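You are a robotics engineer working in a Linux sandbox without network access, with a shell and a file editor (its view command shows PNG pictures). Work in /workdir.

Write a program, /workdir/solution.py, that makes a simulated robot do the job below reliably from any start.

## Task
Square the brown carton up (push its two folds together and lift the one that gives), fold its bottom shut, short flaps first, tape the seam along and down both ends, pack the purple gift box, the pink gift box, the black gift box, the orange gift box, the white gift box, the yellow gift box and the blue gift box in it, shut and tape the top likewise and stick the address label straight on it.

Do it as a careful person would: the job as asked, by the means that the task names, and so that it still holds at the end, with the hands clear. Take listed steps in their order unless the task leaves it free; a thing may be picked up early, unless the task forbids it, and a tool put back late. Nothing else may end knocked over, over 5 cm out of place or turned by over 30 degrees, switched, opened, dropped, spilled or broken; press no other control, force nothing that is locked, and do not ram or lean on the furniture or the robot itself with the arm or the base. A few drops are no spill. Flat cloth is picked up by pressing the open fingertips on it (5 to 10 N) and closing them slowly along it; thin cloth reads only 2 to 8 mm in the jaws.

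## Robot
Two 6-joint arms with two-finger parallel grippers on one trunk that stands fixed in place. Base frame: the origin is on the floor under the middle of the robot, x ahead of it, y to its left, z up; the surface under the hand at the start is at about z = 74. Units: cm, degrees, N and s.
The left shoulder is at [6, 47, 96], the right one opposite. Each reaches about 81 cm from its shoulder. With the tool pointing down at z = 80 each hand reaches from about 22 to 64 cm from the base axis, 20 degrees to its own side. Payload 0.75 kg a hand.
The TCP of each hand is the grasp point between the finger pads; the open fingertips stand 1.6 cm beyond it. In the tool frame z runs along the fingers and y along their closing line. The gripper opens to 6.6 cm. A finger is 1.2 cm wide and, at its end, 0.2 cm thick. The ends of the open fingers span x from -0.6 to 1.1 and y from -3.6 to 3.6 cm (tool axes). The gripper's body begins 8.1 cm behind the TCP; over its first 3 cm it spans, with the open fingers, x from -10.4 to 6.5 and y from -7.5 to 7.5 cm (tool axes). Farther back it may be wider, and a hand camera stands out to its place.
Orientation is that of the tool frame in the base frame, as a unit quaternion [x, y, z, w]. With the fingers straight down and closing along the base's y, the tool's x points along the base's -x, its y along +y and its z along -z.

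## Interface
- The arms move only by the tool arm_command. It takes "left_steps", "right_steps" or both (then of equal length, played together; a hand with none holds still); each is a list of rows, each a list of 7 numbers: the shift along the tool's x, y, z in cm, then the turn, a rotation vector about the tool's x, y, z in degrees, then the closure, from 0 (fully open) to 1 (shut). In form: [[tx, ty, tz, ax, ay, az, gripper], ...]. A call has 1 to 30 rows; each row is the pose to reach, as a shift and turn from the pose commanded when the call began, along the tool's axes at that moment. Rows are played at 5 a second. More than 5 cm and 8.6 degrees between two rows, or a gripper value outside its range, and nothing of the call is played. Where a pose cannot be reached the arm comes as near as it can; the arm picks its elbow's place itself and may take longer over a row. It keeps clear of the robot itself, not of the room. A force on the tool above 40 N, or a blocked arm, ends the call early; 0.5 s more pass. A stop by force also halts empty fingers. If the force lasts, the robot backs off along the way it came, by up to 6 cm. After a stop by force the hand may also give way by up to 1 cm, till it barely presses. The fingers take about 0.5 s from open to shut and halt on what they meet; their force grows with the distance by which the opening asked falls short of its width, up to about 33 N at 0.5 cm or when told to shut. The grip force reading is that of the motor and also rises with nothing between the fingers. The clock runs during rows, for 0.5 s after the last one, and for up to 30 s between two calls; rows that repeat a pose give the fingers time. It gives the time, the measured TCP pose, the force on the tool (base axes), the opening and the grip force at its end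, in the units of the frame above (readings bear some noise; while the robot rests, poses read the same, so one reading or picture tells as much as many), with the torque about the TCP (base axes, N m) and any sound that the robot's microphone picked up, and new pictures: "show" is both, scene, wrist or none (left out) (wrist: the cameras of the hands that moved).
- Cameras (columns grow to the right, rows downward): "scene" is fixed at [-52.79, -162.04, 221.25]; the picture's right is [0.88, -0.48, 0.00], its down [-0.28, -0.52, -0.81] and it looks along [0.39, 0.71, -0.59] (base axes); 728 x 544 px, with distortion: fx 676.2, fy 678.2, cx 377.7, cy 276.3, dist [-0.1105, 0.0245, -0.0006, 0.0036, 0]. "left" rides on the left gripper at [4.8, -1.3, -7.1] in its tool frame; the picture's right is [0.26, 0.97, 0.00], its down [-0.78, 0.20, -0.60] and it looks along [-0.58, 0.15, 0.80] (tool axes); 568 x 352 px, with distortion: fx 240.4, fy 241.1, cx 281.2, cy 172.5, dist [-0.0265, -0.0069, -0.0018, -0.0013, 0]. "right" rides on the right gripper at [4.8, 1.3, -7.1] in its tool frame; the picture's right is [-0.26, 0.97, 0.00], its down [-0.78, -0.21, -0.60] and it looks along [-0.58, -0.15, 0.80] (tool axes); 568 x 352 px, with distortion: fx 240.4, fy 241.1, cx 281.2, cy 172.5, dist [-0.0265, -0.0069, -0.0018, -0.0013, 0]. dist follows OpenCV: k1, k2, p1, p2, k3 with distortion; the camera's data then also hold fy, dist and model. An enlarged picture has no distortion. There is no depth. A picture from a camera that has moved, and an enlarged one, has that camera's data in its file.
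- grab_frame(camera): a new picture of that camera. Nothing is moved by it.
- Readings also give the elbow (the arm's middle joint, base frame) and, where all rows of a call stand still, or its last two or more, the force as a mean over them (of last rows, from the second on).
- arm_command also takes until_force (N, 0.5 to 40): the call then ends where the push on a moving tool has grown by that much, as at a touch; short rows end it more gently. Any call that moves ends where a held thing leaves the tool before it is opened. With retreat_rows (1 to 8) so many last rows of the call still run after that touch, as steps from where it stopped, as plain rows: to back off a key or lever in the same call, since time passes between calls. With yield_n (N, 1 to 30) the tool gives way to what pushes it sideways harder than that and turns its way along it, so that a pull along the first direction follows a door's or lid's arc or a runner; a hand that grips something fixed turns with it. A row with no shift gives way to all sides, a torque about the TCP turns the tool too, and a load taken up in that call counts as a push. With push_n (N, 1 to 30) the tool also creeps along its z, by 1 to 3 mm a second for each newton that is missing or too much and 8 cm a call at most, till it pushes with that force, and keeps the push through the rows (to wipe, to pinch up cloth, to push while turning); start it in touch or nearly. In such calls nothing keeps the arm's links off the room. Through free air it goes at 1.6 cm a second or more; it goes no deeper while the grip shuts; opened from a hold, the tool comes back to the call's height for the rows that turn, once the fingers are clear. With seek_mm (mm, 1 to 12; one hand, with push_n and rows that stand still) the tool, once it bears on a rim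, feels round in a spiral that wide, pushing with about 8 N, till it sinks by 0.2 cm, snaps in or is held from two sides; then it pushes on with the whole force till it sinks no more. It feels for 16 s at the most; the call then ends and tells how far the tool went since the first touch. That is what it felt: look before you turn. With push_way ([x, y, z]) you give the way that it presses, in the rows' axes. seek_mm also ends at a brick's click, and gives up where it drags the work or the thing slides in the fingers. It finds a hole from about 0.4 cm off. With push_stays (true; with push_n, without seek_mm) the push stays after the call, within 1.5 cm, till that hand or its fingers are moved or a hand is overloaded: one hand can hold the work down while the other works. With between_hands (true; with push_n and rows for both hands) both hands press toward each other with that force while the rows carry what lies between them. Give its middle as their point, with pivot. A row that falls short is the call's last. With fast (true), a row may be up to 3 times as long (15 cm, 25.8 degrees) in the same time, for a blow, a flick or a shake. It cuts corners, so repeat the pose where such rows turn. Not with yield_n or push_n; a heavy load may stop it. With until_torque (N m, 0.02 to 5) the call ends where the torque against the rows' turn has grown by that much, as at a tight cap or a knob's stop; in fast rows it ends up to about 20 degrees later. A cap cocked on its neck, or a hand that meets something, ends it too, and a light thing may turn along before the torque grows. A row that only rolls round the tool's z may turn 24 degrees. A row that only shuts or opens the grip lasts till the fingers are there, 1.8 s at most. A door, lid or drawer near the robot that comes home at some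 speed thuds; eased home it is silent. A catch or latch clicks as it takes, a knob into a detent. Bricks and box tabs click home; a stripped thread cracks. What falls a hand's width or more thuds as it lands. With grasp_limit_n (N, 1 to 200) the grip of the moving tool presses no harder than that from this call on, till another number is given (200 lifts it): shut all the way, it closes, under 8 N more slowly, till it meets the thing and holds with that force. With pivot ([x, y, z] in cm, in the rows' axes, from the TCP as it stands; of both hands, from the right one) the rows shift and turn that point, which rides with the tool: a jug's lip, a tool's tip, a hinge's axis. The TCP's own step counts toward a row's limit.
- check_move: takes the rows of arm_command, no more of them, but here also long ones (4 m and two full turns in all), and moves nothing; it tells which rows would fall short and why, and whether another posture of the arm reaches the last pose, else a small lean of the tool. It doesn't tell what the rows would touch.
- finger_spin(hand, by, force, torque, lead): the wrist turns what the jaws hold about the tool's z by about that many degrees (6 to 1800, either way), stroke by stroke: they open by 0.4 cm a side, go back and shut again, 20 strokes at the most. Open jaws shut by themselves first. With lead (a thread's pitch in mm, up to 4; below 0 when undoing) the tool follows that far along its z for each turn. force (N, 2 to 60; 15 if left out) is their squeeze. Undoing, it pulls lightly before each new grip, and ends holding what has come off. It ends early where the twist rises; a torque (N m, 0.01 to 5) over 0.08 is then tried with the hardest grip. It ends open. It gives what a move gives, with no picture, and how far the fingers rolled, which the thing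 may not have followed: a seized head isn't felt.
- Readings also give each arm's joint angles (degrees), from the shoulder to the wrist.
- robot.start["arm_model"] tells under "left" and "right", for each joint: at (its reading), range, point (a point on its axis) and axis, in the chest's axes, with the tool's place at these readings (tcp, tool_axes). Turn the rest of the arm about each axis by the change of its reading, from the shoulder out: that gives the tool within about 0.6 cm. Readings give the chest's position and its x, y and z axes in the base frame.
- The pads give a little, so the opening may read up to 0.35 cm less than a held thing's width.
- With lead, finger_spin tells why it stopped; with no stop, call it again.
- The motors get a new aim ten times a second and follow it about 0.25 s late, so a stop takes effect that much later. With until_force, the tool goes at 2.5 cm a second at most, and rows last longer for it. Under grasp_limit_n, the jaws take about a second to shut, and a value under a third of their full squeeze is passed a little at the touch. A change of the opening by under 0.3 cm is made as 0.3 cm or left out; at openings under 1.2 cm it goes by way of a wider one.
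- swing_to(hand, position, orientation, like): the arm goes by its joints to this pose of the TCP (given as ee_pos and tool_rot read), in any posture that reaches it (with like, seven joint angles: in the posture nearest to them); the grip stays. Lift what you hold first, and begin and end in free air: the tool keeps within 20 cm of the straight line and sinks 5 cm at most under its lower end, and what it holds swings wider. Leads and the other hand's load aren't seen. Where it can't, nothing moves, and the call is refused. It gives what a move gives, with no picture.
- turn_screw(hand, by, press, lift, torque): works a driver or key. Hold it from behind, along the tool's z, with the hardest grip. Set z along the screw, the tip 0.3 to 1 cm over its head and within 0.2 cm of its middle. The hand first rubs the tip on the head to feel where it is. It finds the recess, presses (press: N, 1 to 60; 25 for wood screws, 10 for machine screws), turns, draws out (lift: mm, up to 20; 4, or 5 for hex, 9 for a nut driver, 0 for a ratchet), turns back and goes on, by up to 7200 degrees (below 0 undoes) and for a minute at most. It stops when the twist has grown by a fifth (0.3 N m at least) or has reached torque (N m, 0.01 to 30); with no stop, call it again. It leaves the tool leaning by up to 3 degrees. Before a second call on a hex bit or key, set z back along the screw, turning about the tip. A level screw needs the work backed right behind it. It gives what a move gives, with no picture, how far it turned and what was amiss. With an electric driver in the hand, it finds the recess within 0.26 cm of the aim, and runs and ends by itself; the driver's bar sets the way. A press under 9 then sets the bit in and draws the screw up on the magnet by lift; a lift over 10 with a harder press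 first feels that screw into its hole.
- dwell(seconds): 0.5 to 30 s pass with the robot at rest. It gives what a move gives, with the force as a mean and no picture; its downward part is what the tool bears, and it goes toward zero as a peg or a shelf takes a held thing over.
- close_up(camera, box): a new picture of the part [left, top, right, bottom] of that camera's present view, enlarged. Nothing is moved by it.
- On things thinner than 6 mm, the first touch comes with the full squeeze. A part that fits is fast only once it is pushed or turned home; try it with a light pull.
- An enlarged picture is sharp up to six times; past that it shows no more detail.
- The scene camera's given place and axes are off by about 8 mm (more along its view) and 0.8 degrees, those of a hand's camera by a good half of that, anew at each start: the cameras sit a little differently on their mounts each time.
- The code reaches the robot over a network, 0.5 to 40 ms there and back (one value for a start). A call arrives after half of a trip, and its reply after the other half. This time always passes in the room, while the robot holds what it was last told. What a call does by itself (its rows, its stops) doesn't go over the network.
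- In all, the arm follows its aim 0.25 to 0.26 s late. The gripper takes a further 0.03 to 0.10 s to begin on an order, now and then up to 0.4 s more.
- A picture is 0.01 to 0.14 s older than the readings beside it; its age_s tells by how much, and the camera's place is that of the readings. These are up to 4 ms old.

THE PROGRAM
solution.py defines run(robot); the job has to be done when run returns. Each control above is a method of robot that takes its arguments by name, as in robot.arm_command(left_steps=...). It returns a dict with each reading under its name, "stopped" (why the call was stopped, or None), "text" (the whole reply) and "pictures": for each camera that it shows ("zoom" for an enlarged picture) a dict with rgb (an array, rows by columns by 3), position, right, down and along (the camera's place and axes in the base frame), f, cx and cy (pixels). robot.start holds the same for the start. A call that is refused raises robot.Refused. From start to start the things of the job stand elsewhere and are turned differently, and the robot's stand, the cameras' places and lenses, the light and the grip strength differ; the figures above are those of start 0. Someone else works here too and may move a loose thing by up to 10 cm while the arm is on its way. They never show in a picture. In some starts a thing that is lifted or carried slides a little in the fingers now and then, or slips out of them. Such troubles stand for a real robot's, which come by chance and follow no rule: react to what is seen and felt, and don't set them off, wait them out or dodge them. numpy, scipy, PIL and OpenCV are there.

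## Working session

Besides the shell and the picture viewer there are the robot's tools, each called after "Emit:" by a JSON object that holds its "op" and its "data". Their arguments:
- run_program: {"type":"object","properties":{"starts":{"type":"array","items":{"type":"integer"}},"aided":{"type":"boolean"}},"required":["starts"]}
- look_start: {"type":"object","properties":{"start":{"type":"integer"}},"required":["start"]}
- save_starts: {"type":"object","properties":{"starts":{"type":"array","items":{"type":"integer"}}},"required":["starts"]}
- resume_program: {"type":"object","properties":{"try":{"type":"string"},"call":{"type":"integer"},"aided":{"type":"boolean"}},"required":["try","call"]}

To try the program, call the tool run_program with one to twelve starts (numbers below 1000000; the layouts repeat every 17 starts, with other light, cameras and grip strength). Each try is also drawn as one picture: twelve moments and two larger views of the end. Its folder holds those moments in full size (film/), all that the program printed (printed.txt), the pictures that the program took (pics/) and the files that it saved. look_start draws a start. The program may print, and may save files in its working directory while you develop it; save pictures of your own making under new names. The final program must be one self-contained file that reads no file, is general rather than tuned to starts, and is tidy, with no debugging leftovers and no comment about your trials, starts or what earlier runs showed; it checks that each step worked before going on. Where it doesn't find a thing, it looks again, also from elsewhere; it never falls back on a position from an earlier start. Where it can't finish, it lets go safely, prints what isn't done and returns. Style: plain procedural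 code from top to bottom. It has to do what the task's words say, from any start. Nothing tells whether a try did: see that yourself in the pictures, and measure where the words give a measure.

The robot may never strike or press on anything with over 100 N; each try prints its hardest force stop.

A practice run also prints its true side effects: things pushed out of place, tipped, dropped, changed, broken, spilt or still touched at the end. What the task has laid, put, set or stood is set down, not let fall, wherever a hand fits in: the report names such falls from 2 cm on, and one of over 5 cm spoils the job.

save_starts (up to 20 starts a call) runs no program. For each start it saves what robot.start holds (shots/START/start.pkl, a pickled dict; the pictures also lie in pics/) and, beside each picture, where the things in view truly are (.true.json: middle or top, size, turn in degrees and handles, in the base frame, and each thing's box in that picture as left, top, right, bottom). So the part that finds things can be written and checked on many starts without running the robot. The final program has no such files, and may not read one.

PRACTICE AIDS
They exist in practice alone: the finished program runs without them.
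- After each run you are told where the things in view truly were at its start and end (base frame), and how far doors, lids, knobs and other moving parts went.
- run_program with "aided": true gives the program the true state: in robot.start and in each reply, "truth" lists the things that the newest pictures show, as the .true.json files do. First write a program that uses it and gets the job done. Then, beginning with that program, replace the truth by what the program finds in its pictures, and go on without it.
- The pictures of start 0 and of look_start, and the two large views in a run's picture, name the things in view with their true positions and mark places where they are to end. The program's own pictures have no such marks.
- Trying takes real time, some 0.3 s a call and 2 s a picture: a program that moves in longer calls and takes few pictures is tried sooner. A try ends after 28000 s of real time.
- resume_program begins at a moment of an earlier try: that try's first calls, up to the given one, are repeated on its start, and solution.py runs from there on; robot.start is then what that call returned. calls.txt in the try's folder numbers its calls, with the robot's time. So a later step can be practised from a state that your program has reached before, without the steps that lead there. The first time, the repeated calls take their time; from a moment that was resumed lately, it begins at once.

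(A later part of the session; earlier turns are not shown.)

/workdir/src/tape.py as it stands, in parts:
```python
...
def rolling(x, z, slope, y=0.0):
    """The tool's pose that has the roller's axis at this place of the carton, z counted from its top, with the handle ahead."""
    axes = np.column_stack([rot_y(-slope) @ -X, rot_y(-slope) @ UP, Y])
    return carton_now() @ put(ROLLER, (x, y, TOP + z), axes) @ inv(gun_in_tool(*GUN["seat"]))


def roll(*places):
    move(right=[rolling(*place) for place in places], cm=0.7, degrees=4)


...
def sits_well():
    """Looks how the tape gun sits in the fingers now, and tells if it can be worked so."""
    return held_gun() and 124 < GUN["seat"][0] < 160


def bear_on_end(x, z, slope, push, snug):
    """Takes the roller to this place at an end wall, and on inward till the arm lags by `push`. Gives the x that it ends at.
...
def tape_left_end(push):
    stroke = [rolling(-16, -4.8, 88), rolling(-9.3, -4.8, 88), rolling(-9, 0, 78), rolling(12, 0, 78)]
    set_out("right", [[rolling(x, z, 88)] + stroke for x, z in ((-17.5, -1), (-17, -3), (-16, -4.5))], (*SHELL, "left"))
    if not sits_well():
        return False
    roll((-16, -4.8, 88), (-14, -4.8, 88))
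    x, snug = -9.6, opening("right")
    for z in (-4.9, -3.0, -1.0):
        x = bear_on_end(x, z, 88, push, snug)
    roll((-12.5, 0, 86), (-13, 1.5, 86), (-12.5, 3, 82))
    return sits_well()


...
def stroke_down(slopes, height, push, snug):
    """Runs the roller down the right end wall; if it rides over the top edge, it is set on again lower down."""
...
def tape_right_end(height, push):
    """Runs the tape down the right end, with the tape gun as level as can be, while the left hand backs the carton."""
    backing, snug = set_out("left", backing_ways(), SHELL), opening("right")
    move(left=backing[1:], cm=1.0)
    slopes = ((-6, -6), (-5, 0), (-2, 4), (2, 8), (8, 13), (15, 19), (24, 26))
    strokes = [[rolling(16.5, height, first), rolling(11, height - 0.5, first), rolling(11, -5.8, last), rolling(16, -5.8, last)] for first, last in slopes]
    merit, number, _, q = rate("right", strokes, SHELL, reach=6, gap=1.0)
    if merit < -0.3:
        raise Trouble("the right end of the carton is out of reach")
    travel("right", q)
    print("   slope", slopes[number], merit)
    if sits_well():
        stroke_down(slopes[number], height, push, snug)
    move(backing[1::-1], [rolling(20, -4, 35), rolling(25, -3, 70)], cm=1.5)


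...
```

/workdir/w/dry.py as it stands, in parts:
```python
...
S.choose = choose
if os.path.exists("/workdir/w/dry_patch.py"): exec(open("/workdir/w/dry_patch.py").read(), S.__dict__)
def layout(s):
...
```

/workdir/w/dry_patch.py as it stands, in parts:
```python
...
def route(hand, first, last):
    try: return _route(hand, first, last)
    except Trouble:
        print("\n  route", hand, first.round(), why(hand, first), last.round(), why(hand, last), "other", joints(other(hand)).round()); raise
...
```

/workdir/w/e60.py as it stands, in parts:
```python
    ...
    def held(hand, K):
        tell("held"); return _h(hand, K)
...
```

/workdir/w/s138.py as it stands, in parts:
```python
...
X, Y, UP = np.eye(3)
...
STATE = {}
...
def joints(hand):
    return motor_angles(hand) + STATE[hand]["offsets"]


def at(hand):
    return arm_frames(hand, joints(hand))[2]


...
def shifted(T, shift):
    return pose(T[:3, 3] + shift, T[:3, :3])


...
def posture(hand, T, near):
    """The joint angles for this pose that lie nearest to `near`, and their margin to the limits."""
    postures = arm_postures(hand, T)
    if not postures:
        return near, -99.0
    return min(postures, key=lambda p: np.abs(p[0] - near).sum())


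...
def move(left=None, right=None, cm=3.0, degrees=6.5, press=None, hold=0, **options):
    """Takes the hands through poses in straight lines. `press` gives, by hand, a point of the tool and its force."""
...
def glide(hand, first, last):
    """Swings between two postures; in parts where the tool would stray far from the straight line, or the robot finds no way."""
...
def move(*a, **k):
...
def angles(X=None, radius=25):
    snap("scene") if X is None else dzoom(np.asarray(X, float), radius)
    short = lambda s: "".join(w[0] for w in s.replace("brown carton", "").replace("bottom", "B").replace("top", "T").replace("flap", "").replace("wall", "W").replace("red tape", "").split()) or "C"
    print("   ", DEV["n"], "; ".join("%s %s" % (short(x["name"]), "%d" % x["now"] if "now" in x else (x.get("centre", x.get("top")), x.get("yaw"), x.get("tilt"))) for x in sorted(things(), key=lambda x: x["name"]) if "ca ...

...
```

```bash
cd /workdir && cat src/base.py src/motion.py src/room.py src/main.py
```

```text
import numpy as np
import cv2
from scipy.optimize import linear_sum_assignment
from scipy.spatial.transform import Rotation

HANDS = ("left", "right")
X, Y, UP = np.eye(3)
TABLE = 74.0
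UPPER_ARM, FOREARM, HAND_LENGTH, ELBOW_OFFSET = 30.6, 30.0, 20.0, 11.27
JOINT_LOW = np.array([-175.0, -104.0, 2.0, -175.0, -105.0, -175.0])
JOINT_HIGH = np.array([175.0, 70.0, 178.0, 175.0, 126.0, 175.0])
SIDE = {"left": 1.0, "right": -1.0}
SHOULDER_PLAN = np.array([6.0, 47.0, 96.0])
SHOULDER = {hand: SHOULDER_PLAN * (1, SIDE[hand], 1) for hand in HANDS}


def vec(*values):
    return np.array(values, float)


def unit(v):
    v = np.asarray(v, float)
    return v / np.linalg.norm(v)


def turn(axis, degrees):
    return Rotation.from_rotvec(unit(axis) * np.radians(degrees)).as_matrix()


def pose(position, axes=None):
    T = np.eye(4)
    T[:3, 3] = position
    if axes is not None:
        T[:3, :3] = axes
    return T


def inv(T):
    return pose(-T[:3, :3].T @ T[:3, 3], T[:3, :3].T)


def apply(T, points):
    return np.asarray(points, float) @ T[:3, :3].T + T[:3, 3]


def rotvec(R):
    return np.degrees(Rotation.from_matrix(R).as_rotvec())


def from_rotvec(v):
    return Rotation.from_rotvec(np.radians(v)).as_matrix()


def tool_axes(along, closing):
    """Tool frame with the fingers along `along`, closing as near to `closing` as can be."""
    z = unit(along)
    y = unit(np.asarray(closing, float) - z * np.dot(closing, z))
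    return np.column_stack([np.cross(y, z), y, z])


def heading(degrees):
    return vec(np.cos(np.radians(degrees)), np.sin(np.radians(degrees)), 0.0)


def bearing_of(direction):
    return np.degrees(np.arctan2(direction[1], direction[0]))


def wrap(degrees, period=360.0):
    return (degrees + period / 2) % period - period / 2


def blend(A, B, t):
    return pose(A[:3, 3] + t * (B[:3, 3] - A[:3, 3]),
                A[:3, :3] @ from_rotvec(t * rotvec(A[:3, :3].T @ B[:3, :3])))


def rot_x(d):
    c, s = np.cos(np.radians(d)), np.sin(np.radians(d))
    return np.array([[1, 0, 0], [0, c, -s], [0, s, c]])


def rot_y(d):
    c, s = np.cos(np.radians(d)), np.sin(np.radians(d))
    return np.array([[c, 0, s], [0, 1, 0], [-s, 0, c]])


def rot_z(d):
    c, s = np.cos(np.radians(d)), np.sin(np.radians(d))
    return np.array([[c, -s, 0], [s, c, 0], [0, 0, 1]])


def arm_frames(hand, q):
    """Elbow, wrist and tool pose for the six joint angles."""
    s = SIDE[hand]
    waist = rot_z(-s * q[0])
    elbow = SHOULDER[hand] + waist @ rot_y(q[1] + ELBOW_OFFSET) @ UP * UPPER_ARM
    fore = waist @ rot_y(q[1] + q[2])
    wrist = elbow + fore @ UP * FOREARM
    axes = fore @ rot_z(-s * q[3]) @ rot_y(q[4]) @ rot_z(-s * q[5])
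    return elbow, wrist, pose(wrist + axes[:, 2] * HAND_LENGTH, axes)


def arm_postures(hand, T):
    """Both wrist postures (elbow up) that give this tool pose, each with its margin to the joint limits."""
    s = SIDE[hand]
    w = T[:3, 3] - T[:3, 2] * HAND_LENGTH - SHOULDER[hand]
    reach = np.linalg.norm(w)
    cosine = (reach ** 2 - UPPER_ARM ** 2 - FOREARM ** 2) / (2 * UPPER_ARM * FOREARM)
    if abs(cosine) > 1:
        return []
    bend = np.arccos(cosine)
    upper = np.degrees(np.arctan2(np.hypot(w[0], w[1]), w[2])
                       - np.arctan2(FOREARM * np.sin(bend), UPPER_ARM + FOREARM * cosine))
    q = [-s * np.degrees(np.arctan2(w[1], w[0])), upper - ELBOW_OFFSET, np.degrees(bend) + ELBOW_OFFSET]
    M = (rot_z(-s * q[0]) @ rot_y(q[1] + q[2])).T @ T[:3, :3]
    pitch = np.degrees(np.arccos(np.clip(M[2, 2], -1, 1)))
    first, last = np.degrees(np.arctan2(M[1, 2], M[0, 2])), np.degrees(np.arctan2(M[2, 1], -M[2, 0]))
    out = []
    for a, b, c in ((first, pitch, last), (wrap(first + 180), -pitch, wrap(last + 180))):
        full = np.array(q + [-s * a, b, -s * c])
        margin = min((full - JOINT_LOW).min(), (JOINT_HIGH - full).min(), np.degrees(bend) - 10)
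        out.append((full, margin))
    return out


# ---------------------------------------------------------------- arms

FRICTION = vec(0.12, 0.35, 0.37, 0.12, 0.16, 0.23)
SAG_GAIN = vec(0.0, 0.155, 0.08, 0.8, 0.4, 1.0)
SAG_BIAS = vec(0.0, 0.15, 0.0, 0.0, 0.0, 0.0)
GIVE = vec(1.0, 0.3, 0.45, 3.0, 1.5, 3.0)
TIP = vec(0.25, 0.0, 1.6)
STATE = {}


class Trouble(Exception):
    """A step cannot be done or did not work."""


def joint_lines(hand, q):
    """The six joint axes, a point on each, and the tool pose."""
    elbow, wrist, T = arm_frames(hand, q)
    s = SIDE[hand]
    waist = rot_z(-s * q[0])
    fore = waist @ rot_y(q[1] + q[2])
    axes = np.array([-s * UP, waist[:, 1], waist[:, 1], -s * fore[:, 2],
                     (fore @ rot_z(-s * q[3]))[:, 1], -s * T[:3, 2]])
    return axes, np.array([SHOULDER[hand], SHOULDER[hand], elbow, wrist, wrist, wrist]), T


def torques(axes, points, place, force):
    return (np.cross((place - points) / 100, force) * axes).sum(1)


def lead(hand, q, slack, press):
    """By how much the joints' aim must lead them, against weight, friction and what the tool presses on."""
    axes, points, T = joint_lines(hand, q)
    weight = np.zeros(6)
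    for kg, centre, joints in ((0.8, 0.3 * points[1] + 0.7 * points[2], 2), (0.75, 0.4 * points[2] + 0.6 * points[3], 3),
                               (0.9, apply(T, (-1, 0, -13)), 6)):
        weight[:joints] += torques(axes, points, centre, -9.81 * kg * UP)[:joints]
    sag = SAG_BIAS + SAG_GAIN * weight
    friction = FRICTION + vec(0, 0.53 * abs(sag[1]), 0, 0, 0, 0)
    loads = [load for load in (STATE[hand]["load"], press) if load is not None]
    return friction * slack - sag + GIVE * sum(torques(axes, points, apply(T, p), f) for p, f in loads)


def motor_angles(hand):
    return np.delete(STATE["reply"][hand + "_joint angles"], 2)


def joints(hand):
    return motor_angles(hand) + STATE[hand]["offsets"]


def at(hand):
    return arm_frames(hand, joints(hand))[2]


def motor_pose(hand, q):
    """The pose that the robot has to be given for these joint angles."""
    return shifted(arm_frames(hand, q - STATE[hand]["offsets"])[2], SHOULDER_PLAN * (1, SIDE[hand], 1) - SHOULDER[hand])


def opening(hand):
    return STATE["reply"][hand + "_grip_width"]


def goal(hand):
    return STATE[hand]["goal"]


def shifted(T, shift):
    return pose(T[:3, 3] + shift, T[:3, :3])


def lag(hand, point=TIP):
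    return apply(at(hand), point) - apply(goal(hand), point)


def put(point, place, axes):
    """The tool pose with these axes that brings this point of the tool to that place."""
    return pose(np.asarray(place, float) - axes @ np.asarray(point, float), axes)


def lean(direction, degrees):
    return -UP * np.cos(np.radians(degrees)) + unit(direction) * np.sin(np.radians(degrees))


def posture(hand, T, near):
    """The joint angles for this pose that lie nearest to `near`, and their margin to the limits."""
    postures = arm_postures(hand, T)
    if not postures:
        return near, -99.0
    return min(postures, key=lambda p: np.abs(p[0] - near).sum())


def call(name, **arguments):
    reply = getattr(STATE["robot"], name)(**arguments)
    if "left_ee_pos" in reply:
        STATE["reply"] = reply
    return reply


def begin(robot):
    STATE.update(robot=robot, reply=robot.start, edge=30.0)
    for hand in HANDS:
        STATE[hand] = dict(offsets=np.zeros(6), grip=0.0, busy=False, load=None, gift=None, held=np.zeros((0, 4)), slack=np.zeros(6))
        STATE[hand].update(q=joints(hand), goal=at(hand), aim=at(hand))


def swing(hand, q):
    """Goes straight by the joints to these angles; it also puts the known aim in step with the robot's."""
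    arm = STATE[hand]
    slack = np.clip((q - joints(hand)) / 0.5, -1, 1)
    aimed = q + lead(hand, q, slack, None)
    aim = motor_pose(hand, aimed)
    reply = call("swing_to", hand=hand, position=aim[:3, 3].tolist(), like=np.insert(aimed - arm["offsets"], 2, 0.0).tolist(),
                 orientation=Rotation.from_matrix(aim[:3, :3]).as_quat().tolist())
    arm.update(goal=arm_frames(hand, q)[2], q=q, slack=slack, aim=aim)
    return not reply["stopped"]


def halt(stopped):
    """A stop changes the robot's aim for both hands: the stopped ones stay where they are, and the other takes up its goal again."""
    STATE["stop"] = STATE["reply"]["stopped"] or "out of reach"
    print("stopped:", STATE["stop"])
    for hand in HANDS:
        STATE[hand]["halted"] = at(hand)
        swing(hand, joints(hand) if hand in stopped else STATE[hand]["q"])
    return False


def steps_needed(starts, ends, cm, degrees):
    steps = [inv(A) @ B for A, B in zip(starts, ends)]
    longest = max(max(np.linalg.norm(s[:3, 3]) / cm, np.linalg.norm(rotvec(s[:3, :3])) / degrees) for s in steps)
    return max(1, int(np.ceil(longest - 1e-6)))


def within_reach(hand, T):
    """This pose, drawn up to 4 cm toward the shoulder if the arm is too short for it."""
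    wrist = apply(T, -HAND_LENGTH * UP) - SHOULDER[hand]
    return shifted(T, -unit(wrist) * np.clip(np.linalg.norm(wrist) - (UPPER_ARM + FOREARM - 0.6), 0, 4))


def next_row(hand, last, T, press):
    T = within_reach(hand, T)
    q, margin = posture(hand, T, last["q"])
    if margin < -3:
        raise Trouble("the %s hand cannot reach %s" % (hand, T[:3, 3].round()))
    slack = np.clip(last["slack"] + (q - last["q"]) / 0.15, -1, 1)
    return dict(goal=T, q=q, slack=slack, aim=motor_pose(hand, q + lead(hand, q, slack, press)))


def plan_rows(ways, cm, degrees, press):
    """Cuts the hands' ways into short rows that are played together."""
    rows = [{hand: STATE[hand] for hand in ways}]
    for k in range(max(len(way) for way in ways.values())):
        starts = {hand: rows[-1][hand]["goal"] for hand in ways}
        ends = {hand: way[min(k, len(way) - 1)] for hand, way in ways.items()}
        count = steps_needed(starts.values(), ends.values(), cm, degrees)
        for i in range(count):
            last, row = rows[-1], {}
            for hand in ways:
                pressing = press[hand][k] if isinstance(press.get(hand), list) else press.get(hand)
                row[hand] = next_row(hand, last[hand], blend(starts[hand], ends[hand], (i + 1) / count), pressing)
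            parts = steps_needed([last[hand]["aim"] for hand in ways], [row[hand]["aim"] for hand in ways], 4.8, 8.3)
            rows += [{hand: dict(row[hand], aim=blend(last[hand]["aim"], row[hand]["aim"], (j + 1) / parts)) for hand in ways}
                     for j in range(parts)]
    return rows[1:]


def move(left=None, right=None, cm=3.0, degrees=6.5, press=None, hold=0, **options):
    """Takes the hands through poses in straight lines. `press` gives, by hand, a point of the tool and its force."""
    ways = {hand: way if isinstance(way, list) else [way] for hand, way in zip(HANDS, (left, right)) if way is not None}
    rows = plan_rows(ways, cm, degrees, press or {})
    rows += rows[-1:] * hold
    for first in range(0, len(rows), 30):
        part, steps = rows[first:first + 30], {}
        for hand in ways:
            relative = [inv(STATE[hand]["aim"]) @ row[hand]["aim"] for row in part]
            steps[hand + "_steps"] = [[*T[:3, 3].tolist(), *rotvec(T[:3, :3]).tolist(), STATE[hand]["grip"]] for T in relative]
        reply = call("arm_command", **steps, **options)
        for hand in ways:
            STATE[hand].update(part[-1][hand])
        if reply["stopped"] or "out of reach" in reply["text"]:
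            return halt(ways)
    return True


def land(hand, T):
    """Lowers the hand slowly to this pose, or till it touches."""
    move(**{hand: T}, cm=0.25, until_force=15)


def fingers(hand, closure, rows=3, **options):
    STATE[hand]["grip"] = closure
    call("arm_command", **{hand + "_steps": [[0, 0, 0, 0, 0, 0, closure]] * rows}, **options)


def follow(hand, way):
    """For each posture that the way can begin in: the joint angles all along it, and their least margin to the limits."""
    for q, margin in arm_postures(hand, way[0]):
        postures = [q]
        for A, B in zip(way, way[1:]):
            count = steps_needed([A], [B], 3.0, 6.0) if margin > -5 else 0
            for i in range(count):
                q, room = posture(hand, blend(A, B, (i + 1) / count), postures[-1])
                margin = min(margin, room, 40 - np.abs(q - postures[-1]).max())
                postures.append(q)
        yield postures, margin


# ---------------------------------------------------------------- keeping clear

ROOM = {}
BERTH = 3.0


def prism(T, outline, low, high):
    """A convex solid: the corners of its lower and upper face, anticlockwise. Over eight corners a face, it counts as round."""
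    outline = np.asarray(outline, float)
    return np.array([apply(T, np.column_stack([outline, np.full(len(outline), z)])) for z in (low, high)])


def block(T, low, high):
    return prism(T, [(low[0], low[1]), (high[0], low[1]), (high[0], high[1]), (low[0], high[1])], low[2], high[2])


def drum(T, centre, radius, low, high, corners=32):
    angles = np.linspace(0, 2 * np.pi, corners, endpoint=False)
    return prism(T, np.column_stack([np.cos(angles), np.sin(angles)]) * radius + centre[:2], low, high)


def stand_solids(margin=0.0):
    return [block(np.eye(4), (-24, -61, 77), (17.6 + margin, 61, 83.8 + margin)), block(np.eye(4), (-24, -7, 70), (-8, 7, 165))]


def furnish():
    """The robot's stand, the table and the walls, as blocks that the arms keep out of."""
    here = np.eye(4)
    ROOM.update(table=[block(here, (10, -120, 60), (100, 90, TABLE))],
                room=[block(here, (85, -120, 60), (100, 90, 200)), block(here, (-40, 64, 60), (100, 90, 200))],
                neighbour=[block(here, (20, -120, 60), (100, -66, 92)), block(here, (55, -120, 60), (100, -62, 112))],
                stand=stand_solids(1.5))


def hand_balls(hand):
    """Balls that cover the hand, in the tool's frame: a centre and a radius each."""
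    half = opening(hand) / 2
    fingers_ = [(0.25 + edge * (0.25 + 0.18 * back), side * (half + 0.1 + 0.17 * back), 1.6 - back, 0.3 + 0.19 * back)
                for side in (1, -1) for edge in (1, -1) for back in (0.25, 1.2, 2.3, 3.6, 5.0, 6.6)]
    rail = [(0, y, -8.8, 2.4) for y in (-5.6, -2.8, 0, 2.8, 5.6)]
    return np.array(fingers_ + rail + [(4.8, -1.3 * SIDE[hand], -8.2, 2.5), (-8.5, 0, -12, 3.4), (-4.5, 0, -12.3, 3),
                                       (0, 0, -13, 3.8), (0, 0, -19, 4)])


def balls_along(first, last, count, radius):
    return np.column_stack([np.linspace(first, last, count), np.full(count, radius)])


def arm_balls(hand, q):
    """Balls that cover the hand, what it holds and the arm, in the base frame; the last five are the arm's foot."""
    elbow, wrist, T = arm_frames(hand, q)
    balls = np.vstack([hand_balls(hand), STATE[hand]["held"]])
    knee = SHOULDER[hand] + rot_z(-SIDE[hand] * q[0]) @ rot_y(q[1]) @ UP * 30
    return np.vstack([np.column_stack([apply(T, balls[:, :3]), balls[:, 3]]), balls_along(wrist, elbow, 7, 4.5)[1:],
                      balls_along(knee, SHOULDER[hand], 7, 4.0)[:6], balls_along(SHOULDER[hand], SHOULDER[hand] - 8 * UP, 2, 8.5)])


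def other(hand):
    return HANDS[hand == "left"]


def ruler(blocks):
    """A function that tells the gaps between each of these blocks and some balls."""
    blocks = np.array(blocks)
    edges = np.stack([blocks[:, 0, 1], blocks[:, 0, 3], blocks[:, 1, 0]], 1) - blocks[:, :1, 0]
    centres, sizes = blocks.mean((1, 2)), np.linalg.norm(edges, axis=2)
    axes = (edges / sizes[..., None]).transpose(0, 2, 1)

    def gaps(balls):
        beyond = np.abs((balls[:, :3] - centres[:, None]) @ axes) - sizes[:, None] / 2
        return np.linalg.norm(beyond.clip(0), axis=2) + beyond.max(2).clip(max=0) - balls[:, 3]

    return gaps


def blocks_but(ignore):
    return [solid for name, solids in ROOM.items() if name not in ignore for solid in solids]


def gauge(hand, ignore=()):
    """A function that tells, for joint angles, the gap between this arm and each block, and last the other arm or its own foot."""
    outside, beside = ruler(blocks_but(ignore)), arm_balls(hand, joints(hand))[-2:]
    if other(hand) not in ignore:
        beside = np.vstack([beside, arm_balls(other(hand), joints(other(hand))) + (0, 0, 0, 1)])

    def gaps(q):
        balls = arm_balls(hand, q)[:-5]
        apart = np.linalg.norm(balls[:, None, :3] - beside[:, :3], axis=2) - balls[:, 3:] - beside[:, 3]
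        return np.append(outside(balls).min(1), apart.min())

    return gaps


def sweep(a, b):
    """About how far the hand goes between two postures, in cm."""
    return np.abs(b - a) @ vec(0.9, 0.9, 0.7, 0.35, 0.35, 0.2)


def lever(hand, q):
    """How far out from the line between the finger pads the hand's load hangs."""
    axes, load = arm_frames(hand, q)[2][:3, :3], STATE[hand]["load"]
    return 0.0 if load is None else abs(np.cross(axes @ load[0], UP) @ axes[:, 1])


def stops_between(hand, first, last, count):
    """Postures scattered about the way between two others, those that make the shortest detour first."""
    chance = np.random.default_rng(count)
    stops, ends = [], [arm_frames(hand, q)[2] for q in (first, last)]
    for t, wide in zip(chance.uniform(-0.2, 1.2, count).clip(0, 1), chance.uniform(0.2, 1.3, count)):
        between, T = first + t * (last - first), shifted(blend(*ends, t), wide * (12 * UP + 10 * chance.normal(size=3)))
        stops += [between + wide * chance.normal(size=6) * (25, 30, 30, 30, 30, 25), posture(hand, T, between)[0]]
    stops = [q for q in stops if (q > JOINT_LOW + 12).all() and (q < JOINT_HIGH - 4).all() and abs(q[4]) > 10 and 25 < q[2] < 150]
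    return sorted(stops, key=lambda q: sweep(first, q) + sweep(q, last))


def route(hand, first, last):
    """Postures by which the arm gets from one to the other without touching anything or letting a load swing in the fingers.
    Chains of stops grow from both ends till two of them meet."""
    room = gauge(hand)
    gaps = lambda q: np.append(room(q), BERTH + 5 - lever(hand, q))
    free = lambda a, b: all((gaps(q) >= need).all() for q in np.linspace(a, b, 3 + int(sweep(a, b) / 2.5)))
    for berth, count in ((BERTH, 700), (1.5, 2000)):
        need, trees = np.minimum(berth, np.minimum(gaps(first), gaps(last)) - 0.3), ([[first]], [[last]])
        if free(first, last):
            return [last]
        for stop in (q for q in stops_between(hand, first, last, count) if (gaps(q) >= need + berth / 3).all()):
            nearest = [tree[:1] + sorted(tree[1:], key=lambda chain: sweep(chain[-1], stop) + 8 * len(chain))[:5] for tree in trees]
            ahead, behind = (next((chain + [stop] for chain in chains if free(chain[-1], stop)), None) for chains in nearest)
            if ahead and behind:
                return ahead[1:] + behind[-2::-1]
            for tree, chain in zip(trees, (ahead, behind)):
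                tree += [chain] if chain else []
    raise Trouble("the %s arm has no free way" % hand)


def glide(hand, first, last):
    """Swings between two postures; in parts where the tool would stray far from the straight line, or the robot finds no way."""
    postures = np.linspace(first, last, 13)
    path = np.array([arm_frames(hand, q)[2][:3, 3] for q in postures])
    stray = np.linalg.norm(path - np.linspace(path[0], path[-1], 13), axis=1).max()
    if stray < 14 and path[:, 2].min() > path[[0, -1], 2].min() - 3:
        try:
            return swing(hand, last) or halt([hand])
        except STATE["robot"].Refused:
            if sweep(first, last) < 15:
                return move(**{hand: [arm_frames(hand, q)[2] for q in postures[3::3]]})
    middle = next((postures[k] for k in (6, 5, 7, 4, 8) if abs(postures[k, 4]) > 10), postures[6])
    return glide(hand, first, middle) and glide(hand, middle, last)


def travel(hand, q):
    """Takes the arm through free air to these joint angles. It goes on if it stopped only because it lost what it held."""
    for attempt in range(3):
        stops = [joints(hand)] + route(hand, joints(hand), q)
        if all(glide(hand, first, last) for first, last in zip(stops, stops[1:])):
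            return
        if "force" in STATE["stop"] or "blocked" in STATE["stop"]:
            break
    raise Trouble("the %s arm met something on its way" % hand)


def rate(hand, ways, ignore=(), reach=12.0, gap=1.5):
    """Of these ways, the first that the arm can follow with room to spare, else the best one: its merit (1 at best,
    below 0 if it cannot be followed), its number, the way itself and the posture that it begins in."""
    gaps, best = gauge(hand, ignore), (-9.0, None, None, None)
    for number, way in enumerate(ways):
        for postures, margin in follow(hand, way):
            if margin > -2.8 and margin / reach > best[0]:
                merit = min(margin / reach, min(gaps(q).min() for q in postures) / gap, 1.0)
                best = max(best, (merit - sweep(joints(hand), postures[0]) / 5000, number, way, postures[0]), key=lambda item: item[0])
        if best[0] > 0.93:
            break
    return best


def choose(hand, ways, ignore=(), reach=12.0, gap=1.5):
    merit, _, way, q = rate(hand, ways, ignore, reach, gap)
    if merit < -0.3:
        raise Trouble("the %s hand cannot get there" % hand)
    return way, q


def set_out(hand, ways, ignore=(), reach=12.0, gap=1.5):
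    """Chooses one of the ways and takes the arm to its first pose."""
    way, q = choose(hand, ways, ignore, reach, gap)
    travel(hand, q)
    return way


def set_out_both(ways, ignore=(), reach=12.0, gap=1.5):
    """Chooses a way for each hand, so that the two can be played together, and takes the arms to their first poses."""
    rated = [sorted((rate(hand, [way], (*ignore, other(hand)), reach, gap) for way in ways[hand]), key=lambda item: -round(item[0], 1))[:8]
             for hand in HANDS]
    bodies = [[np.array([arm_balls(hand, posture(hand, T, item[3])[0]) for T in item[2]]) for item in items if item[0] > -0.3]
              for hand, items in zip(HANDS, rated)]
    best = -0.3, None
    for left, a in zip(rated[0], bodies[0]):
        for right, b in zip(rated[1], bodies[1]):
            apart = np.linalg.norm(a[:, :, None, :3] - b[:, None, :, :3], axis=3) - a[:, :, None, 3] - b[:, None, :, 3]
            merit = min(left[0], right[0], apart.min() / 1.5)
            best = (merit, (left, right)) if merit > best[0] + 0.08 else best
    if best[1] is None:
        raise Trouble("the hands cannot get there together")
    for hand, item in zip(HANDS, best[1]):
        travel(hand, item[3])
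    return [item[2] for item in best[1]]


def facing(hand, place, along, roll=0.0):
    """Tool axes with the fingers this way and the camera toward the shoulder, then rolled."""
    outward = unit((np.asarray(place) - SHOULDER[hand]) * (1, 1, 0))
    return tool_axes(along, np.cross(UP, outward)) @ rot_z(roll)


# ---------------------------------------------------------------- the job

STEPS = (("find the things", survey), ("make room for the carton", lay_ready), ("square the carton up", square),
         ("stand it up", stand_up), ("fold its short bottom flaps", crease_short_flaps), ("fold its long bottom flaps", fold_long_flaps),
         ("tape its bottom", tape_shut), ("turn it over", tip_over), ("stand it on its bottom", stand_up),
         ("pack the gift boxes", pack_all), ("shut its top", fold_top_flaps), ("tape its top", tape_shut),
         ("stick the label on", stick_label))


def put_down(hand):
    """Sets down what the hand still holds, and opens it."""
    if hand == "right" and "gun" not in PLACES and "home" in GUN:
        return put_gun_back()
    if STATE[hand]["gift"]:
        name, K = STATE[hand]["gift"]
        PLACES[name] = vec(*at(hand)[:2, 3], 0)
        spot_ = free_spots(hand, name, [])[0]
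        set_gift(hand, name, K, flat_pose(*spot_[:2], bearing_of(spot_ - SHOULDER[hand])), ways_down)
    let_go(hand, min(STATE[hand]["grip"], 0.5), 6.0 * (at(hand)[2, 3] < TABLE + 22))


def clear_away():
    """Leaves both hands empty and away from the work."""
    for hand in HANDS:
        for action in (put_down, lambda hand: stand_aside(hand, workplace()[None] * (1, 1, 0) + TABLE * UP)):
            try:
                action(hand)
            except (Trouble, STATE["robot"].Refused) as trouble:
                print("While clearing the %s hand: %s" % (hand, trouble))


def run(robot):
    begin(robot)
    mount_cameras()
    furnish()
    for done, (_, step) in enumerate(STEPS):
        try:
            step()
        except (Trouble, robot.Refused) as trouble:
            print("Stopped: %s. Not done: %s." % (trouble, "; ".join(words for words, _ in STEPS[done:])))
            break
    clear_away()
```

```bash
cd /workdir && cat src/dev.py; cat w/e75.py w/ck.py; cat odd.sh sum.sh sq.sh
```

```text
import pickle, os, glob, copy
from PIL import Image
np.set_printoptions(precision=2, suppress=True, linewidth=200)
DEV = dict(n=0, log=[])
_call = call

def call(name, **arguments):
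    reply = _call(name, **arguments)
    DEV["n"] += 1
    if reply.get("stopped") and name != "arm_command": print(DEV["n"], name, "stopped", reply["stopped"])
    if reply.get("truth"): DEV["truth"] = reply["truth"]
    return reply

_move = move
def move(*a, **k):
    ok = _move(*a, **k)
    r = STATE["reply"]
    for h in HANDS:
        if k.get(h) is not None and ok:
            s = STATE[h]
            DEV["log"].append((h, s["q"], posture(h, s["aim"], s["q"])[0], posture(h, at(h), s["q"])[0], s["slack"], r[h + "_wrist_force"], r[h + "_ft_torque"], DEV["n"], s["load"]))
    return ok

def show(h, tag=""):
    r = STATE["reply"]; T = at(h); A = goal(h)
    print(DEV["n"], tag, h[0], "pos", T[:3, 3].round(1), "lag", lag(h).round(1), "rot", rotvec(T[:3, :3] @ A[:3, :3].T).round(1), "F", np.round(r[h + "_wrist_force"]), "w", r[h + "_grip_width"], "q", joints(h).round().astype(int))

def dproject(p, X):
    d = np.atleast_2d(X) - p["position"]
    z = d @ p["along"]
    x, y = d @ p["right"] / z, d @ p["down"] / z
    return np.column_stack([p["cx"] + p["f"] * x, p["cy"] + p.get("fy", p["f"]) * y])

def snap(cam, name=None, box=None):
    r = call("grab_frame", camera=cam) if box is None else call("close_up", camera=cam, box=[int(b) for b in box])
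    p = next(iter(r["pictures"].values()))
    name = "%s%03d" % (name or cam[0], DEV["n"])
    Image.fromarray(p["rgb"]).save(name + ".png")
    pickle.dump(p | {"truth": r.get("truth"), "tools": {h: at(h) for h in HANDS}, "q": {h: motor_angles(h) for h in HANDS}, "w": {h: opening(h) for h in HANDS}, "slack": {h: STATE[h]["slack"] for h in HANDS}}, open(name + ".pkl", "wb"))
    return p

def dzoom(X, radius=25):
    p = DEV.get("scene") or STATE["robot"].start["pictures"]["scene"]
    u, v = dproject(p, X)[0]
    r = radius * p["f"] / np.linalg.norm(X - p["position"])
    return snap("scene", "z", [max(0, u - r * 1.33), max(0, v - r), min(727, u + r * 1.33), min(543, v + r)])

def things():
    t = DEV.get("truth") or STATE["robot"].start["truth"]
    return t["things"] if isinstance(t, dict) else t

def truth(name):
    return next((x for x in things() if x["name"] == name), None)

def angles(X=None, radius=25):
    snap("scene") if X is None else dzoom(np.asarray(X, float), radius)
    short = lambda s: "".join(w[0] for w in s.replace("brown carton", "").replace("bottom", "B").replace("top", "T").replace("flap", "").replace("wall", "W").replace("red tape", "").split()) or "C"
    print("   ", DEV["n"], "; ".join("%s %s" % (short(x["name"]), "%d" % x["now"] if "now" in x else (x.get("centre", x.get("top")), x.get("yaw"), x.get("tilt"))) for x in sorted(things(), key=lambda x: x["name"]) if "carton" in x["name"] or "tape" in x["name"]))

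_view_of = view_of
def view_of(picture, hand=None):
    v = _view_of(picture, hand)
    name = "%s%03d" % (hand[0] if hand else "S" if "dist" in picture and np.any(picture["dist"]) else "z", DEV["n"])
    if "robot" in STATE and DEV.get("save", True):
        pickle.dump(picture | {"truth": DEV.get("truth"), "q": {h: motor_angles(h) for h in HANDS}, "w": {h: opening(h) for h in HANDS}, "cal": calib()}, open(name + ".pkl", "wb"))
        Image.fromarray(picture["rgb"]).save(name + ".png")
    v["file"] = name
    return v

def calib():
    return copy.deepcopy(dict(mount=MOUNT, shoulder=SHOULDER, offsets={h: STATE[h]["offsets"] for h in HANDS}, places=PLACES, room=ROOM, carton=CARTON, gun=GUN, held={h: STATE[h]["held"] for h in HANDS}))

def versus():
    """Found places against the truth."""
    T = {t["name"]: t for t in things()}; out = []
    for n, p in PLACES.items():
        t = next((t for k, t in T.items() if "yaw" in t and "centre" in t and (k == "brown carton" if n == "carton" else n + " gift" in k if n in GIFTS else k.endswith(n))), None)
        if t: out.append("%s %.1f %.1f %.0f" % (n[:3], p[0] - t["centre"][0], p[1] - t["centre"][1], wrap(p[2] - t["yaw"], 90 if n in GIFTS else 360)))
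    print("   vs truth:", "; ".join(out))

def checkpoint(**extra):
    keep = {k: v for k, v in STATE.items() if k != "robot"}
    keep["reply"] = {k: v for k, v in keep["reply"].items() if k != "pictures"}
    pickle.dump(dict(state=keep, n=DEV["n"], truth=DEV.get("truth"), scene=DEV.get("scene") or STATE["robot"].start["pictures"]["scene"], extra=extra, cal=calib()), open("ck%d.pkl" % DEV["n"], "wb"))
    print("CHECKPOINT", DEV["n"])

def resume(robot, run, n):
    c = pickle.load(open("/workdir/runs/%03d_start%s/ck%d.pkl" % (run, DEV.get("start") or os.getcwd().split("start")[-1], n), "rb"))
    if "state" in c: STATE.update(c["state"])
    else:
        STATE["reply"] = c["last"]
        for h in HANDS: STATE[h] = dict(q=c["q"][h], grip=c["grip"][h], load=None, slack=c["slack"][h], goal=c["goal"][h], aim=c["aim"][h])
    STATE["robot"] = robot
    for h in HANDS: STATE[h].setdefault("busy", False); STATE[h].setdefault("gift", None)
    if "cal" in c:
        for d, k in ((MOUNT, "mount"), (SHOULDER, "shoulder"), (PLACES, "places"), (ROOM, "room"), (CARTON, "carton"), (GUN, "gun")): d.update(c["cal"].get(k, {}))
    DEV.update(n=c["n"], scene=c["scene"], truth=c.get("truth"))
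    return c["extra"]

def run(robot):
    try:
        trial(robot)
    except (Trouble, robot.Refused) as e:
        import traceback; print("TROUBLE", DEV["n"], e, [f.name for f in traceback.extract_tb(e.__traceback__)][2:]); checkpoint(); snap("scene"); clear_away()
    pickle.dump(DEV["log"], open("log.pkl", "wb"))
    print(" " * 2500)

def state(tag=""):
    """The carton as believed, against the truth."""
    print(tag, "believed", CARTON["numbers"].round(1))
    angles(carton_now()[:3, 3], 28)

def start_or_resume(robot, run=None, n=None):
    if run: return resume(robot, run, n)
    begin(robot); mount_cameras(); furnish()
    STATE["scene"] = view_of(robot.start["pictures"]["scene"])
    survey(); GUN['home'] = PLACES['gun']; checkpoint()

if False:
    _roll = roll
    def roll(*places):
        for p in (places if DEV.get("slow") else [None]):
            _roll(*([p] if p else places)); C = inv(carton_now()); K0 = gun_in_tool(*GUN["seat"])
            print("  ", DEV["n"], "cmd", np.round(p or places[-1], 1), "read", (apply(C @ at("right") @ K0, ROLLER) - TOP * UP).round(1), "w", opening("right"), "left lag", (C[:3, :3] @ lag("left")).round(1))

def gifts_truth(names=GIFTS):
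    C = inv(carton_now()); out = []
    for n in names:
        t = truth(n + " gift box")
        if t: out.append("%s %s y%d t%d" % (n[:3], apply(C, t["centre"]).round(1), wrap(t["yaw"] - CARTON["numbers"][2], 90), t.get("tilt", 0)))
    t = truth("brown carton inside")
    print("   in C:", "; ".join(out), t and (apply(C, t["top"]).round(1), t["yaw"]))


NAMES = "lay_ready square stand_up crease_short_flaps fold_long_flaps tape_shut tip_over stand_up pack_all fold_top_flaps tape_shut stick_label".split()
def whole(robot, run=None, n=None, last=99):
    first = (start_or_resume(robot, run, n) or {}).get("step", 0)
    if not run: versus()
    for k, step in list(enumerate(NAMES))[first:last]:
        DEV["step"] = step
        globals()[step]()
        print("==", k, step, "t=%d" % STATE["reply"]["time_s"], end=" "); checkpoint(step=k + 1)
    if last == 99: clear_away()
    print("ALL DONE")
def trial(robot):
    resume(robot, 123, CK)
    tape_shut()
CK=445
#!/bin/bash
# usage: odd.sh RUN : one line a start, with whatever was out of the ordinary
for d in /workdir/runs/$(printf %03d $1)_start*; do f=$d/printed.txt
echo "$(basename $d): $(grep -c 'ALL DONE' $f) done; t=$(grep '^==' $f | tail -1 | sed 's/.*t=//; s/ .*//'); gun $(grep -c '^gun' $f) tape $(grep -c '^tape' $f) insp $(grep -c '^inspect' $f) gl $(grep -c '^glance' $f) pk $(grep -c '^packed' $f) | $(grep '^lies' $f | sed 's/  */ /g' | tr '\n' ' ') $(grep -E '^(stopped|LOST|While|TROUBLE|Traceback)' $f | grep -v 'changed by as much' | sed 's/stopped: stopped//; s/(the readings.*//; s/; the commanded.*//' | cut -c1-170 | tr '\n' ';')"
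done
#!/bin/bash
# usage: sum.sh RUN [lines] [width]: the tail of each start's print-out
for d in /workdir/runs/$(printf %03d $1)_start*; do echo "--- $(basename $d)"; grep -v '^ *$' $d/printed.txt | sed 's/np.float64//g; s/  */ /g; s/CHECKPOINT /ck/' | tail -${2:-4} | cut -c1-${3:-200}; done
#!/bin/bash
for d in /workdir/runs/$(printf %03d $1)_start*; do echo "--- $(basename $d)"; grep -v '^ *$' $d/printed.txt | sed -n '/== 0/,$p' | grep -v -e 'changed by as much' -e '^==' -e 'ALL DONE' | sed 's/np.float64//g; s/array//g; s/(the readings.*//; s/[()]//g; s/  */ /g' | cut -c1-170; done
```

```bash
cd /workdir && python3 - <<'E'
import sys; sys.path.insert(0,'/workdir/w'); from ed import *
sub('tape','''    for z in (-4.9, -3.0, -1.0):
        x = bear_on_end(x, z, 88, push, snug)
    roll((-12.5, 0, 86)''','''    for z in (-4.9, -3.0, -1.2):
        x = bear_on_end(x, z, 88, push, snug)
    roll((x, -0.2, 88), (-12.5, 0.3, 86)''')
sub('tape','''    strokes = [[rolling(16.5, height, first), rolling(11, height - 0.5, first), rolling(11, -5.8, last), rolling(16, -5.8, last)] for first, last in slopes]''',
'''    strokes = [[rolling(18, height + 4, first), rolling(16, height, first), rolling(11, height - 0.5, first), rolling(11, -5.8, last),
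                rolling(16, -5.8, last)] for first, last in slopes]''')
sub('tape','''    if sits_well():
        stroke_down(slopes[number], height, push, snug)''','''    if sits_well():
        roll((16.5, height, slopes[number][0]))
        stroke_down(slopes[number], height, push, snug)''')
sub('room','''    """Takes the arm through free air to these joint angles. It goes on if it stopped only because it lost what it held."""
    for attempt in range(3):
        stops = [joints(hand)] + route(hand, joints(hand), q)
        if all(glide(hand, first, last) for first, last in zip(stops, stops[1:])):
            return
        if "force" in STATE["stop"] or "blocked" in STATE["stop"]:
            break
''','''    """Takes the arm through free air to these joint angles. If it meets something, it rises and plans its way anew."""
    for attempt in range(3):
        stops = [joints(hand)] + route(hand, joints(hand), q)
        if all(glide(hand, first, last) for first, last in zip(stops, stops[1:])):
            return
        if "force" in STATE["stop"] or "blocked" in STATE["stop"]:
            if attempt or posture(hand, shifted(at(hand), 5 * UP), joints(hand))[1] < 0:
                break
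            move(**{hand: shifted(at(hand), 5 * UP)}, cm=1.0)
''')
E
cat w/dry_patch.py; cat w/dry.py | head -120
```

```text
def fit_carton(views, reach, unsure): return CARTON["numbers"], 1.0
_both = set_out_both
def set_out_both(ways, ignore=(), reach=12.0, gap=1.5):
    try: out = _both(ways, ignore, reach, gap)
    except Trouble:
        print([[round(rate(h, [w], (*ignore, other(h)), reach, gap)[0], 1) for w in ways[h]] for h in HANDS]); raise
    if DEV.get("tell", 0.5) > 0.9: print("   pair", [(next(i for i, w in enumerate(ways[h]) if w is o), round(rate(h, [o], (*ignore, other(h)), reach, gap)[0], 1)) for h, o in zip(HANDS, out)])
    return out
_aside = move_aside
def move_aside(name, busy): _aside(name, busy); print("(%s->%s)" % (name, PLACES[name][:2]), end=" ")
def lag(hand, point=None): return vec(0, 0, 0.4)
_route = route
def why(hand, q, ignore=()):
    names = [n for n, s in ROOM.items() if n not in ignore for _ in s] + ["arm"]
    g = gauge(hand, ignore)(q)
    return [(names[i], round(float(g[i]), 1)) for i in np.argsort(g)[:3]]
def route(hand, first, last):
    try: return _route(hand, first, last)
    except Trouble:
        print("\n  route", hand, first.round(), why(hand, first), last.round(), why(hand, last), "other", joints(other(hand)).round()); raise
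def trace(hand, way, ignore=(), every=2):
    for q, m in arm_postures(hand, way[0]):
        print(" posture")
        for k, T in enumerate(way):
            q, m = posture(hand, T, q)
            if k % every == 0 or k == len(way) - 1: print("  ", k, q.round().astype(int), round(m), why(hand, q, ignore)[:2])
_sq = squaring_place
def squaring_place():
    p = _sq()
    if far_off(p): print("[slide %s->%s]" % (PLACES["carton"].round(), p.round()), end=" ")
    return p
def held_gun(): carry_gun(vec(DEV.get("droop", 145), 1, 1.2, 0, 0)); return True
_open = opening
def opening(h): return 2.2 if h == "right" and STATE[h]["grip"] == 1 and sys._getframe(1).f_code.co_name == "holds_gun" else _open(h)
import sys
def is_taped(): return True
def roller_lag(): return vec(0, 0, 1.7)
def glance(h, **k): expect(**{n: 90 for n in k if n in ("near", "far")})
def lies_in(hand, name): peek(hand, berth_pose(name)[:3, 3], 0, 5, distance=34); ROOM[name] = gift_at(berth_pose(name)); return True
_insp = inspect
def inspect(*a, **k):
    import io, contextlib
    with contextlib.redirect_stdout(io.StringIO()): return _insp(*a, **k)
def upright():
    PLACES.pop("carton"); ROOM.pop("carton"); CARTON.update(lying=False, bottom=True); expect(place=workplace())
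    for h in HANDS: STATE[h]["q"] = q = vec(10, -25, 105, 0, 95, 0); STATE[h]["goal"] = STATE[h]["aim"] = arm_frames(h, q)[2]
def brief(hand, way, ignore=()):
    out = []
    for postures, margin in follow(hand, way):
        if margin < -20: continue
        k = int(np.argmin([why(hand, q, ignore)[0][1] for q in postures]))
        out.append((round(margin), why(hand, postures[k], ignore)[0], "%d/%d" % (k, len(postures))))
    return max(out, default=None, key=lambda o: min(o[0] / 12, o[1][1] / 0.8))
state = lambda *a: None

_turn = turn_gift
def turn_gift(hand, name, slope, twist): print("[turn %s %d %d]" % (name, slope, twist), end=" "); _turn(hand, name, slope, twist); note(name, PLACES[name])
def held_label(style): peek("right", at("left")[:3, 3], 0, 25, distance=24); print("[label %s]" % (style,), end=" "); return label_grip(*style)
def label_lies(): return True
def everything(first=0):
    GUN["home"] = PLACES["gun"]
    for step in NAMES[first:]: globals()[step]()
    clear_away()
"""Dry run of solution.py against an ideal robot: dry.py 'code' start..."""
import sys, os, pickle, glob, time, copy, numpy as np
sys.path.insert(0, "/workdir"); os.makedirs("/tmp/dry", exist_ok=True); os.chdir("/tmp/dry")
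import solution as S
class R:
    class Refused(Exception): pass
    def __getattr__(s, name):
        def f(**k):
            r = dict(S.STATE["reply"]); r["stopped"] = None; r["text"] = ""; return r
        return f
S.joints = lambda h: S.STATE[h]["q"]
S.opening = lambda h: 5.0 if S.STATE[h]["grip"] == 1 and S.STATE.get("gift") else 6.6 * (1 - S.STATE[h]["grip"])
S.angles = S.snap = S.dzoom = S.look = S.zoom = S.show = S.checkpoint = S.truth = lambda *a, **k: None
S.find_again = lambda *a, **k: 0.0
S.held_gift = lambda h, K: K
_take, _set = S.take_gift, S.set_gift
def take(*a, **k): S.STATE["gift"] = True; return _take(*a, **k)
def set_(*a, **k):
    r = _set(*a, **k); S.STATE["gift"] = False; return r
S.take_gift, S.set_gift = take, set_
_choose = S.choose
def choose(hand, ways, *a, **k):
    m, n, way, q = S.rate(hand, ways, *a, **k)
    if m < S.DEV.get("tell", 0.5): print("   [%s %s merit %.2f #%s q %s]" % (sys._getframe(2).f_code.co_name, hand, m, n, None if q is None else q.round().astype(int)))
    if m < -0.3: raise S.Trouble("the %s hand cannot get there" % hand)
    return way, q
S.choose = choose
if os.path.exists("/workdir/w/dry_patch.py"): exec(open("/workdir/w/dry_patch.py").read(), S.__dict__)
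def layout(s):
    c = pickle.load(open("/workdir/w/lay/%d.pkl" % s, "rb"))
    S.STATE.clear(); S.STATE["robot"] = R(); st = pickle.load(open("/workdir/shots/%d/start.pkl" % s, "rb")); S.STATE["reply"] = st
    for h in S.HANDS:
        q = np.delete(st[h + "_joint angles"], 2); T = S.arm_frames(h, q)[2]
        S.STATE[h] = dict(offsets=np.zeros(6), grip=0.0, busy=False, gift=None, load=None, held=np.zeros((0, 4)), slack=np.zeros(6), q=q, goal=T, aim=T)
    S.CARTON.update(lying=True, bottom=False, numbers=np.zeros(8)); S.ROOM.clear(); S.PLACES.clear(); S.mount_cameras(); S.furnish(); S.STATE["edge"] = c["edge"]; S.DEV["n"] = 0
    S.STATE["scene"] = S.view_of.__globals__["_view_of"](st["pictures"]["scene"])
    for n, p in c["places"].items(): S.note(n, p)
def from_ck(run, n):
    c = pickle.load(open(glob.glob("/workdir/runs/%03d_*/ck%d.pkl" % (run, n))[0], "rb")); S.DEV["start"] = str(s)
    S.ROOM.clear(); S.PLACES.clear(); S.resume(R(), run, n); S.furnish(); S.expect() if "near" in S.ROOM else None
S.from_ck = from_ck
starts = [int(a) for a in sys.argv[2:]] or sorted(int(f.split("/")[-1][:-4]) for f in glob.glob("/workdir/w/lay/*.pkl"))
for s in starts:
    layout(s); t = time.process_time(); print("start", s, end=" ")
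    try: exec(sys.argv[1], S.__dict__); print("ok", S.DEV["n"], "calls %.0fs" % (time.process_time() - t))
    except S.Trouble as e:
        import traceback; print("TROUBLE", e, [f.name for f in traceback.extract_tb(e.__traceback__)][2:])
```

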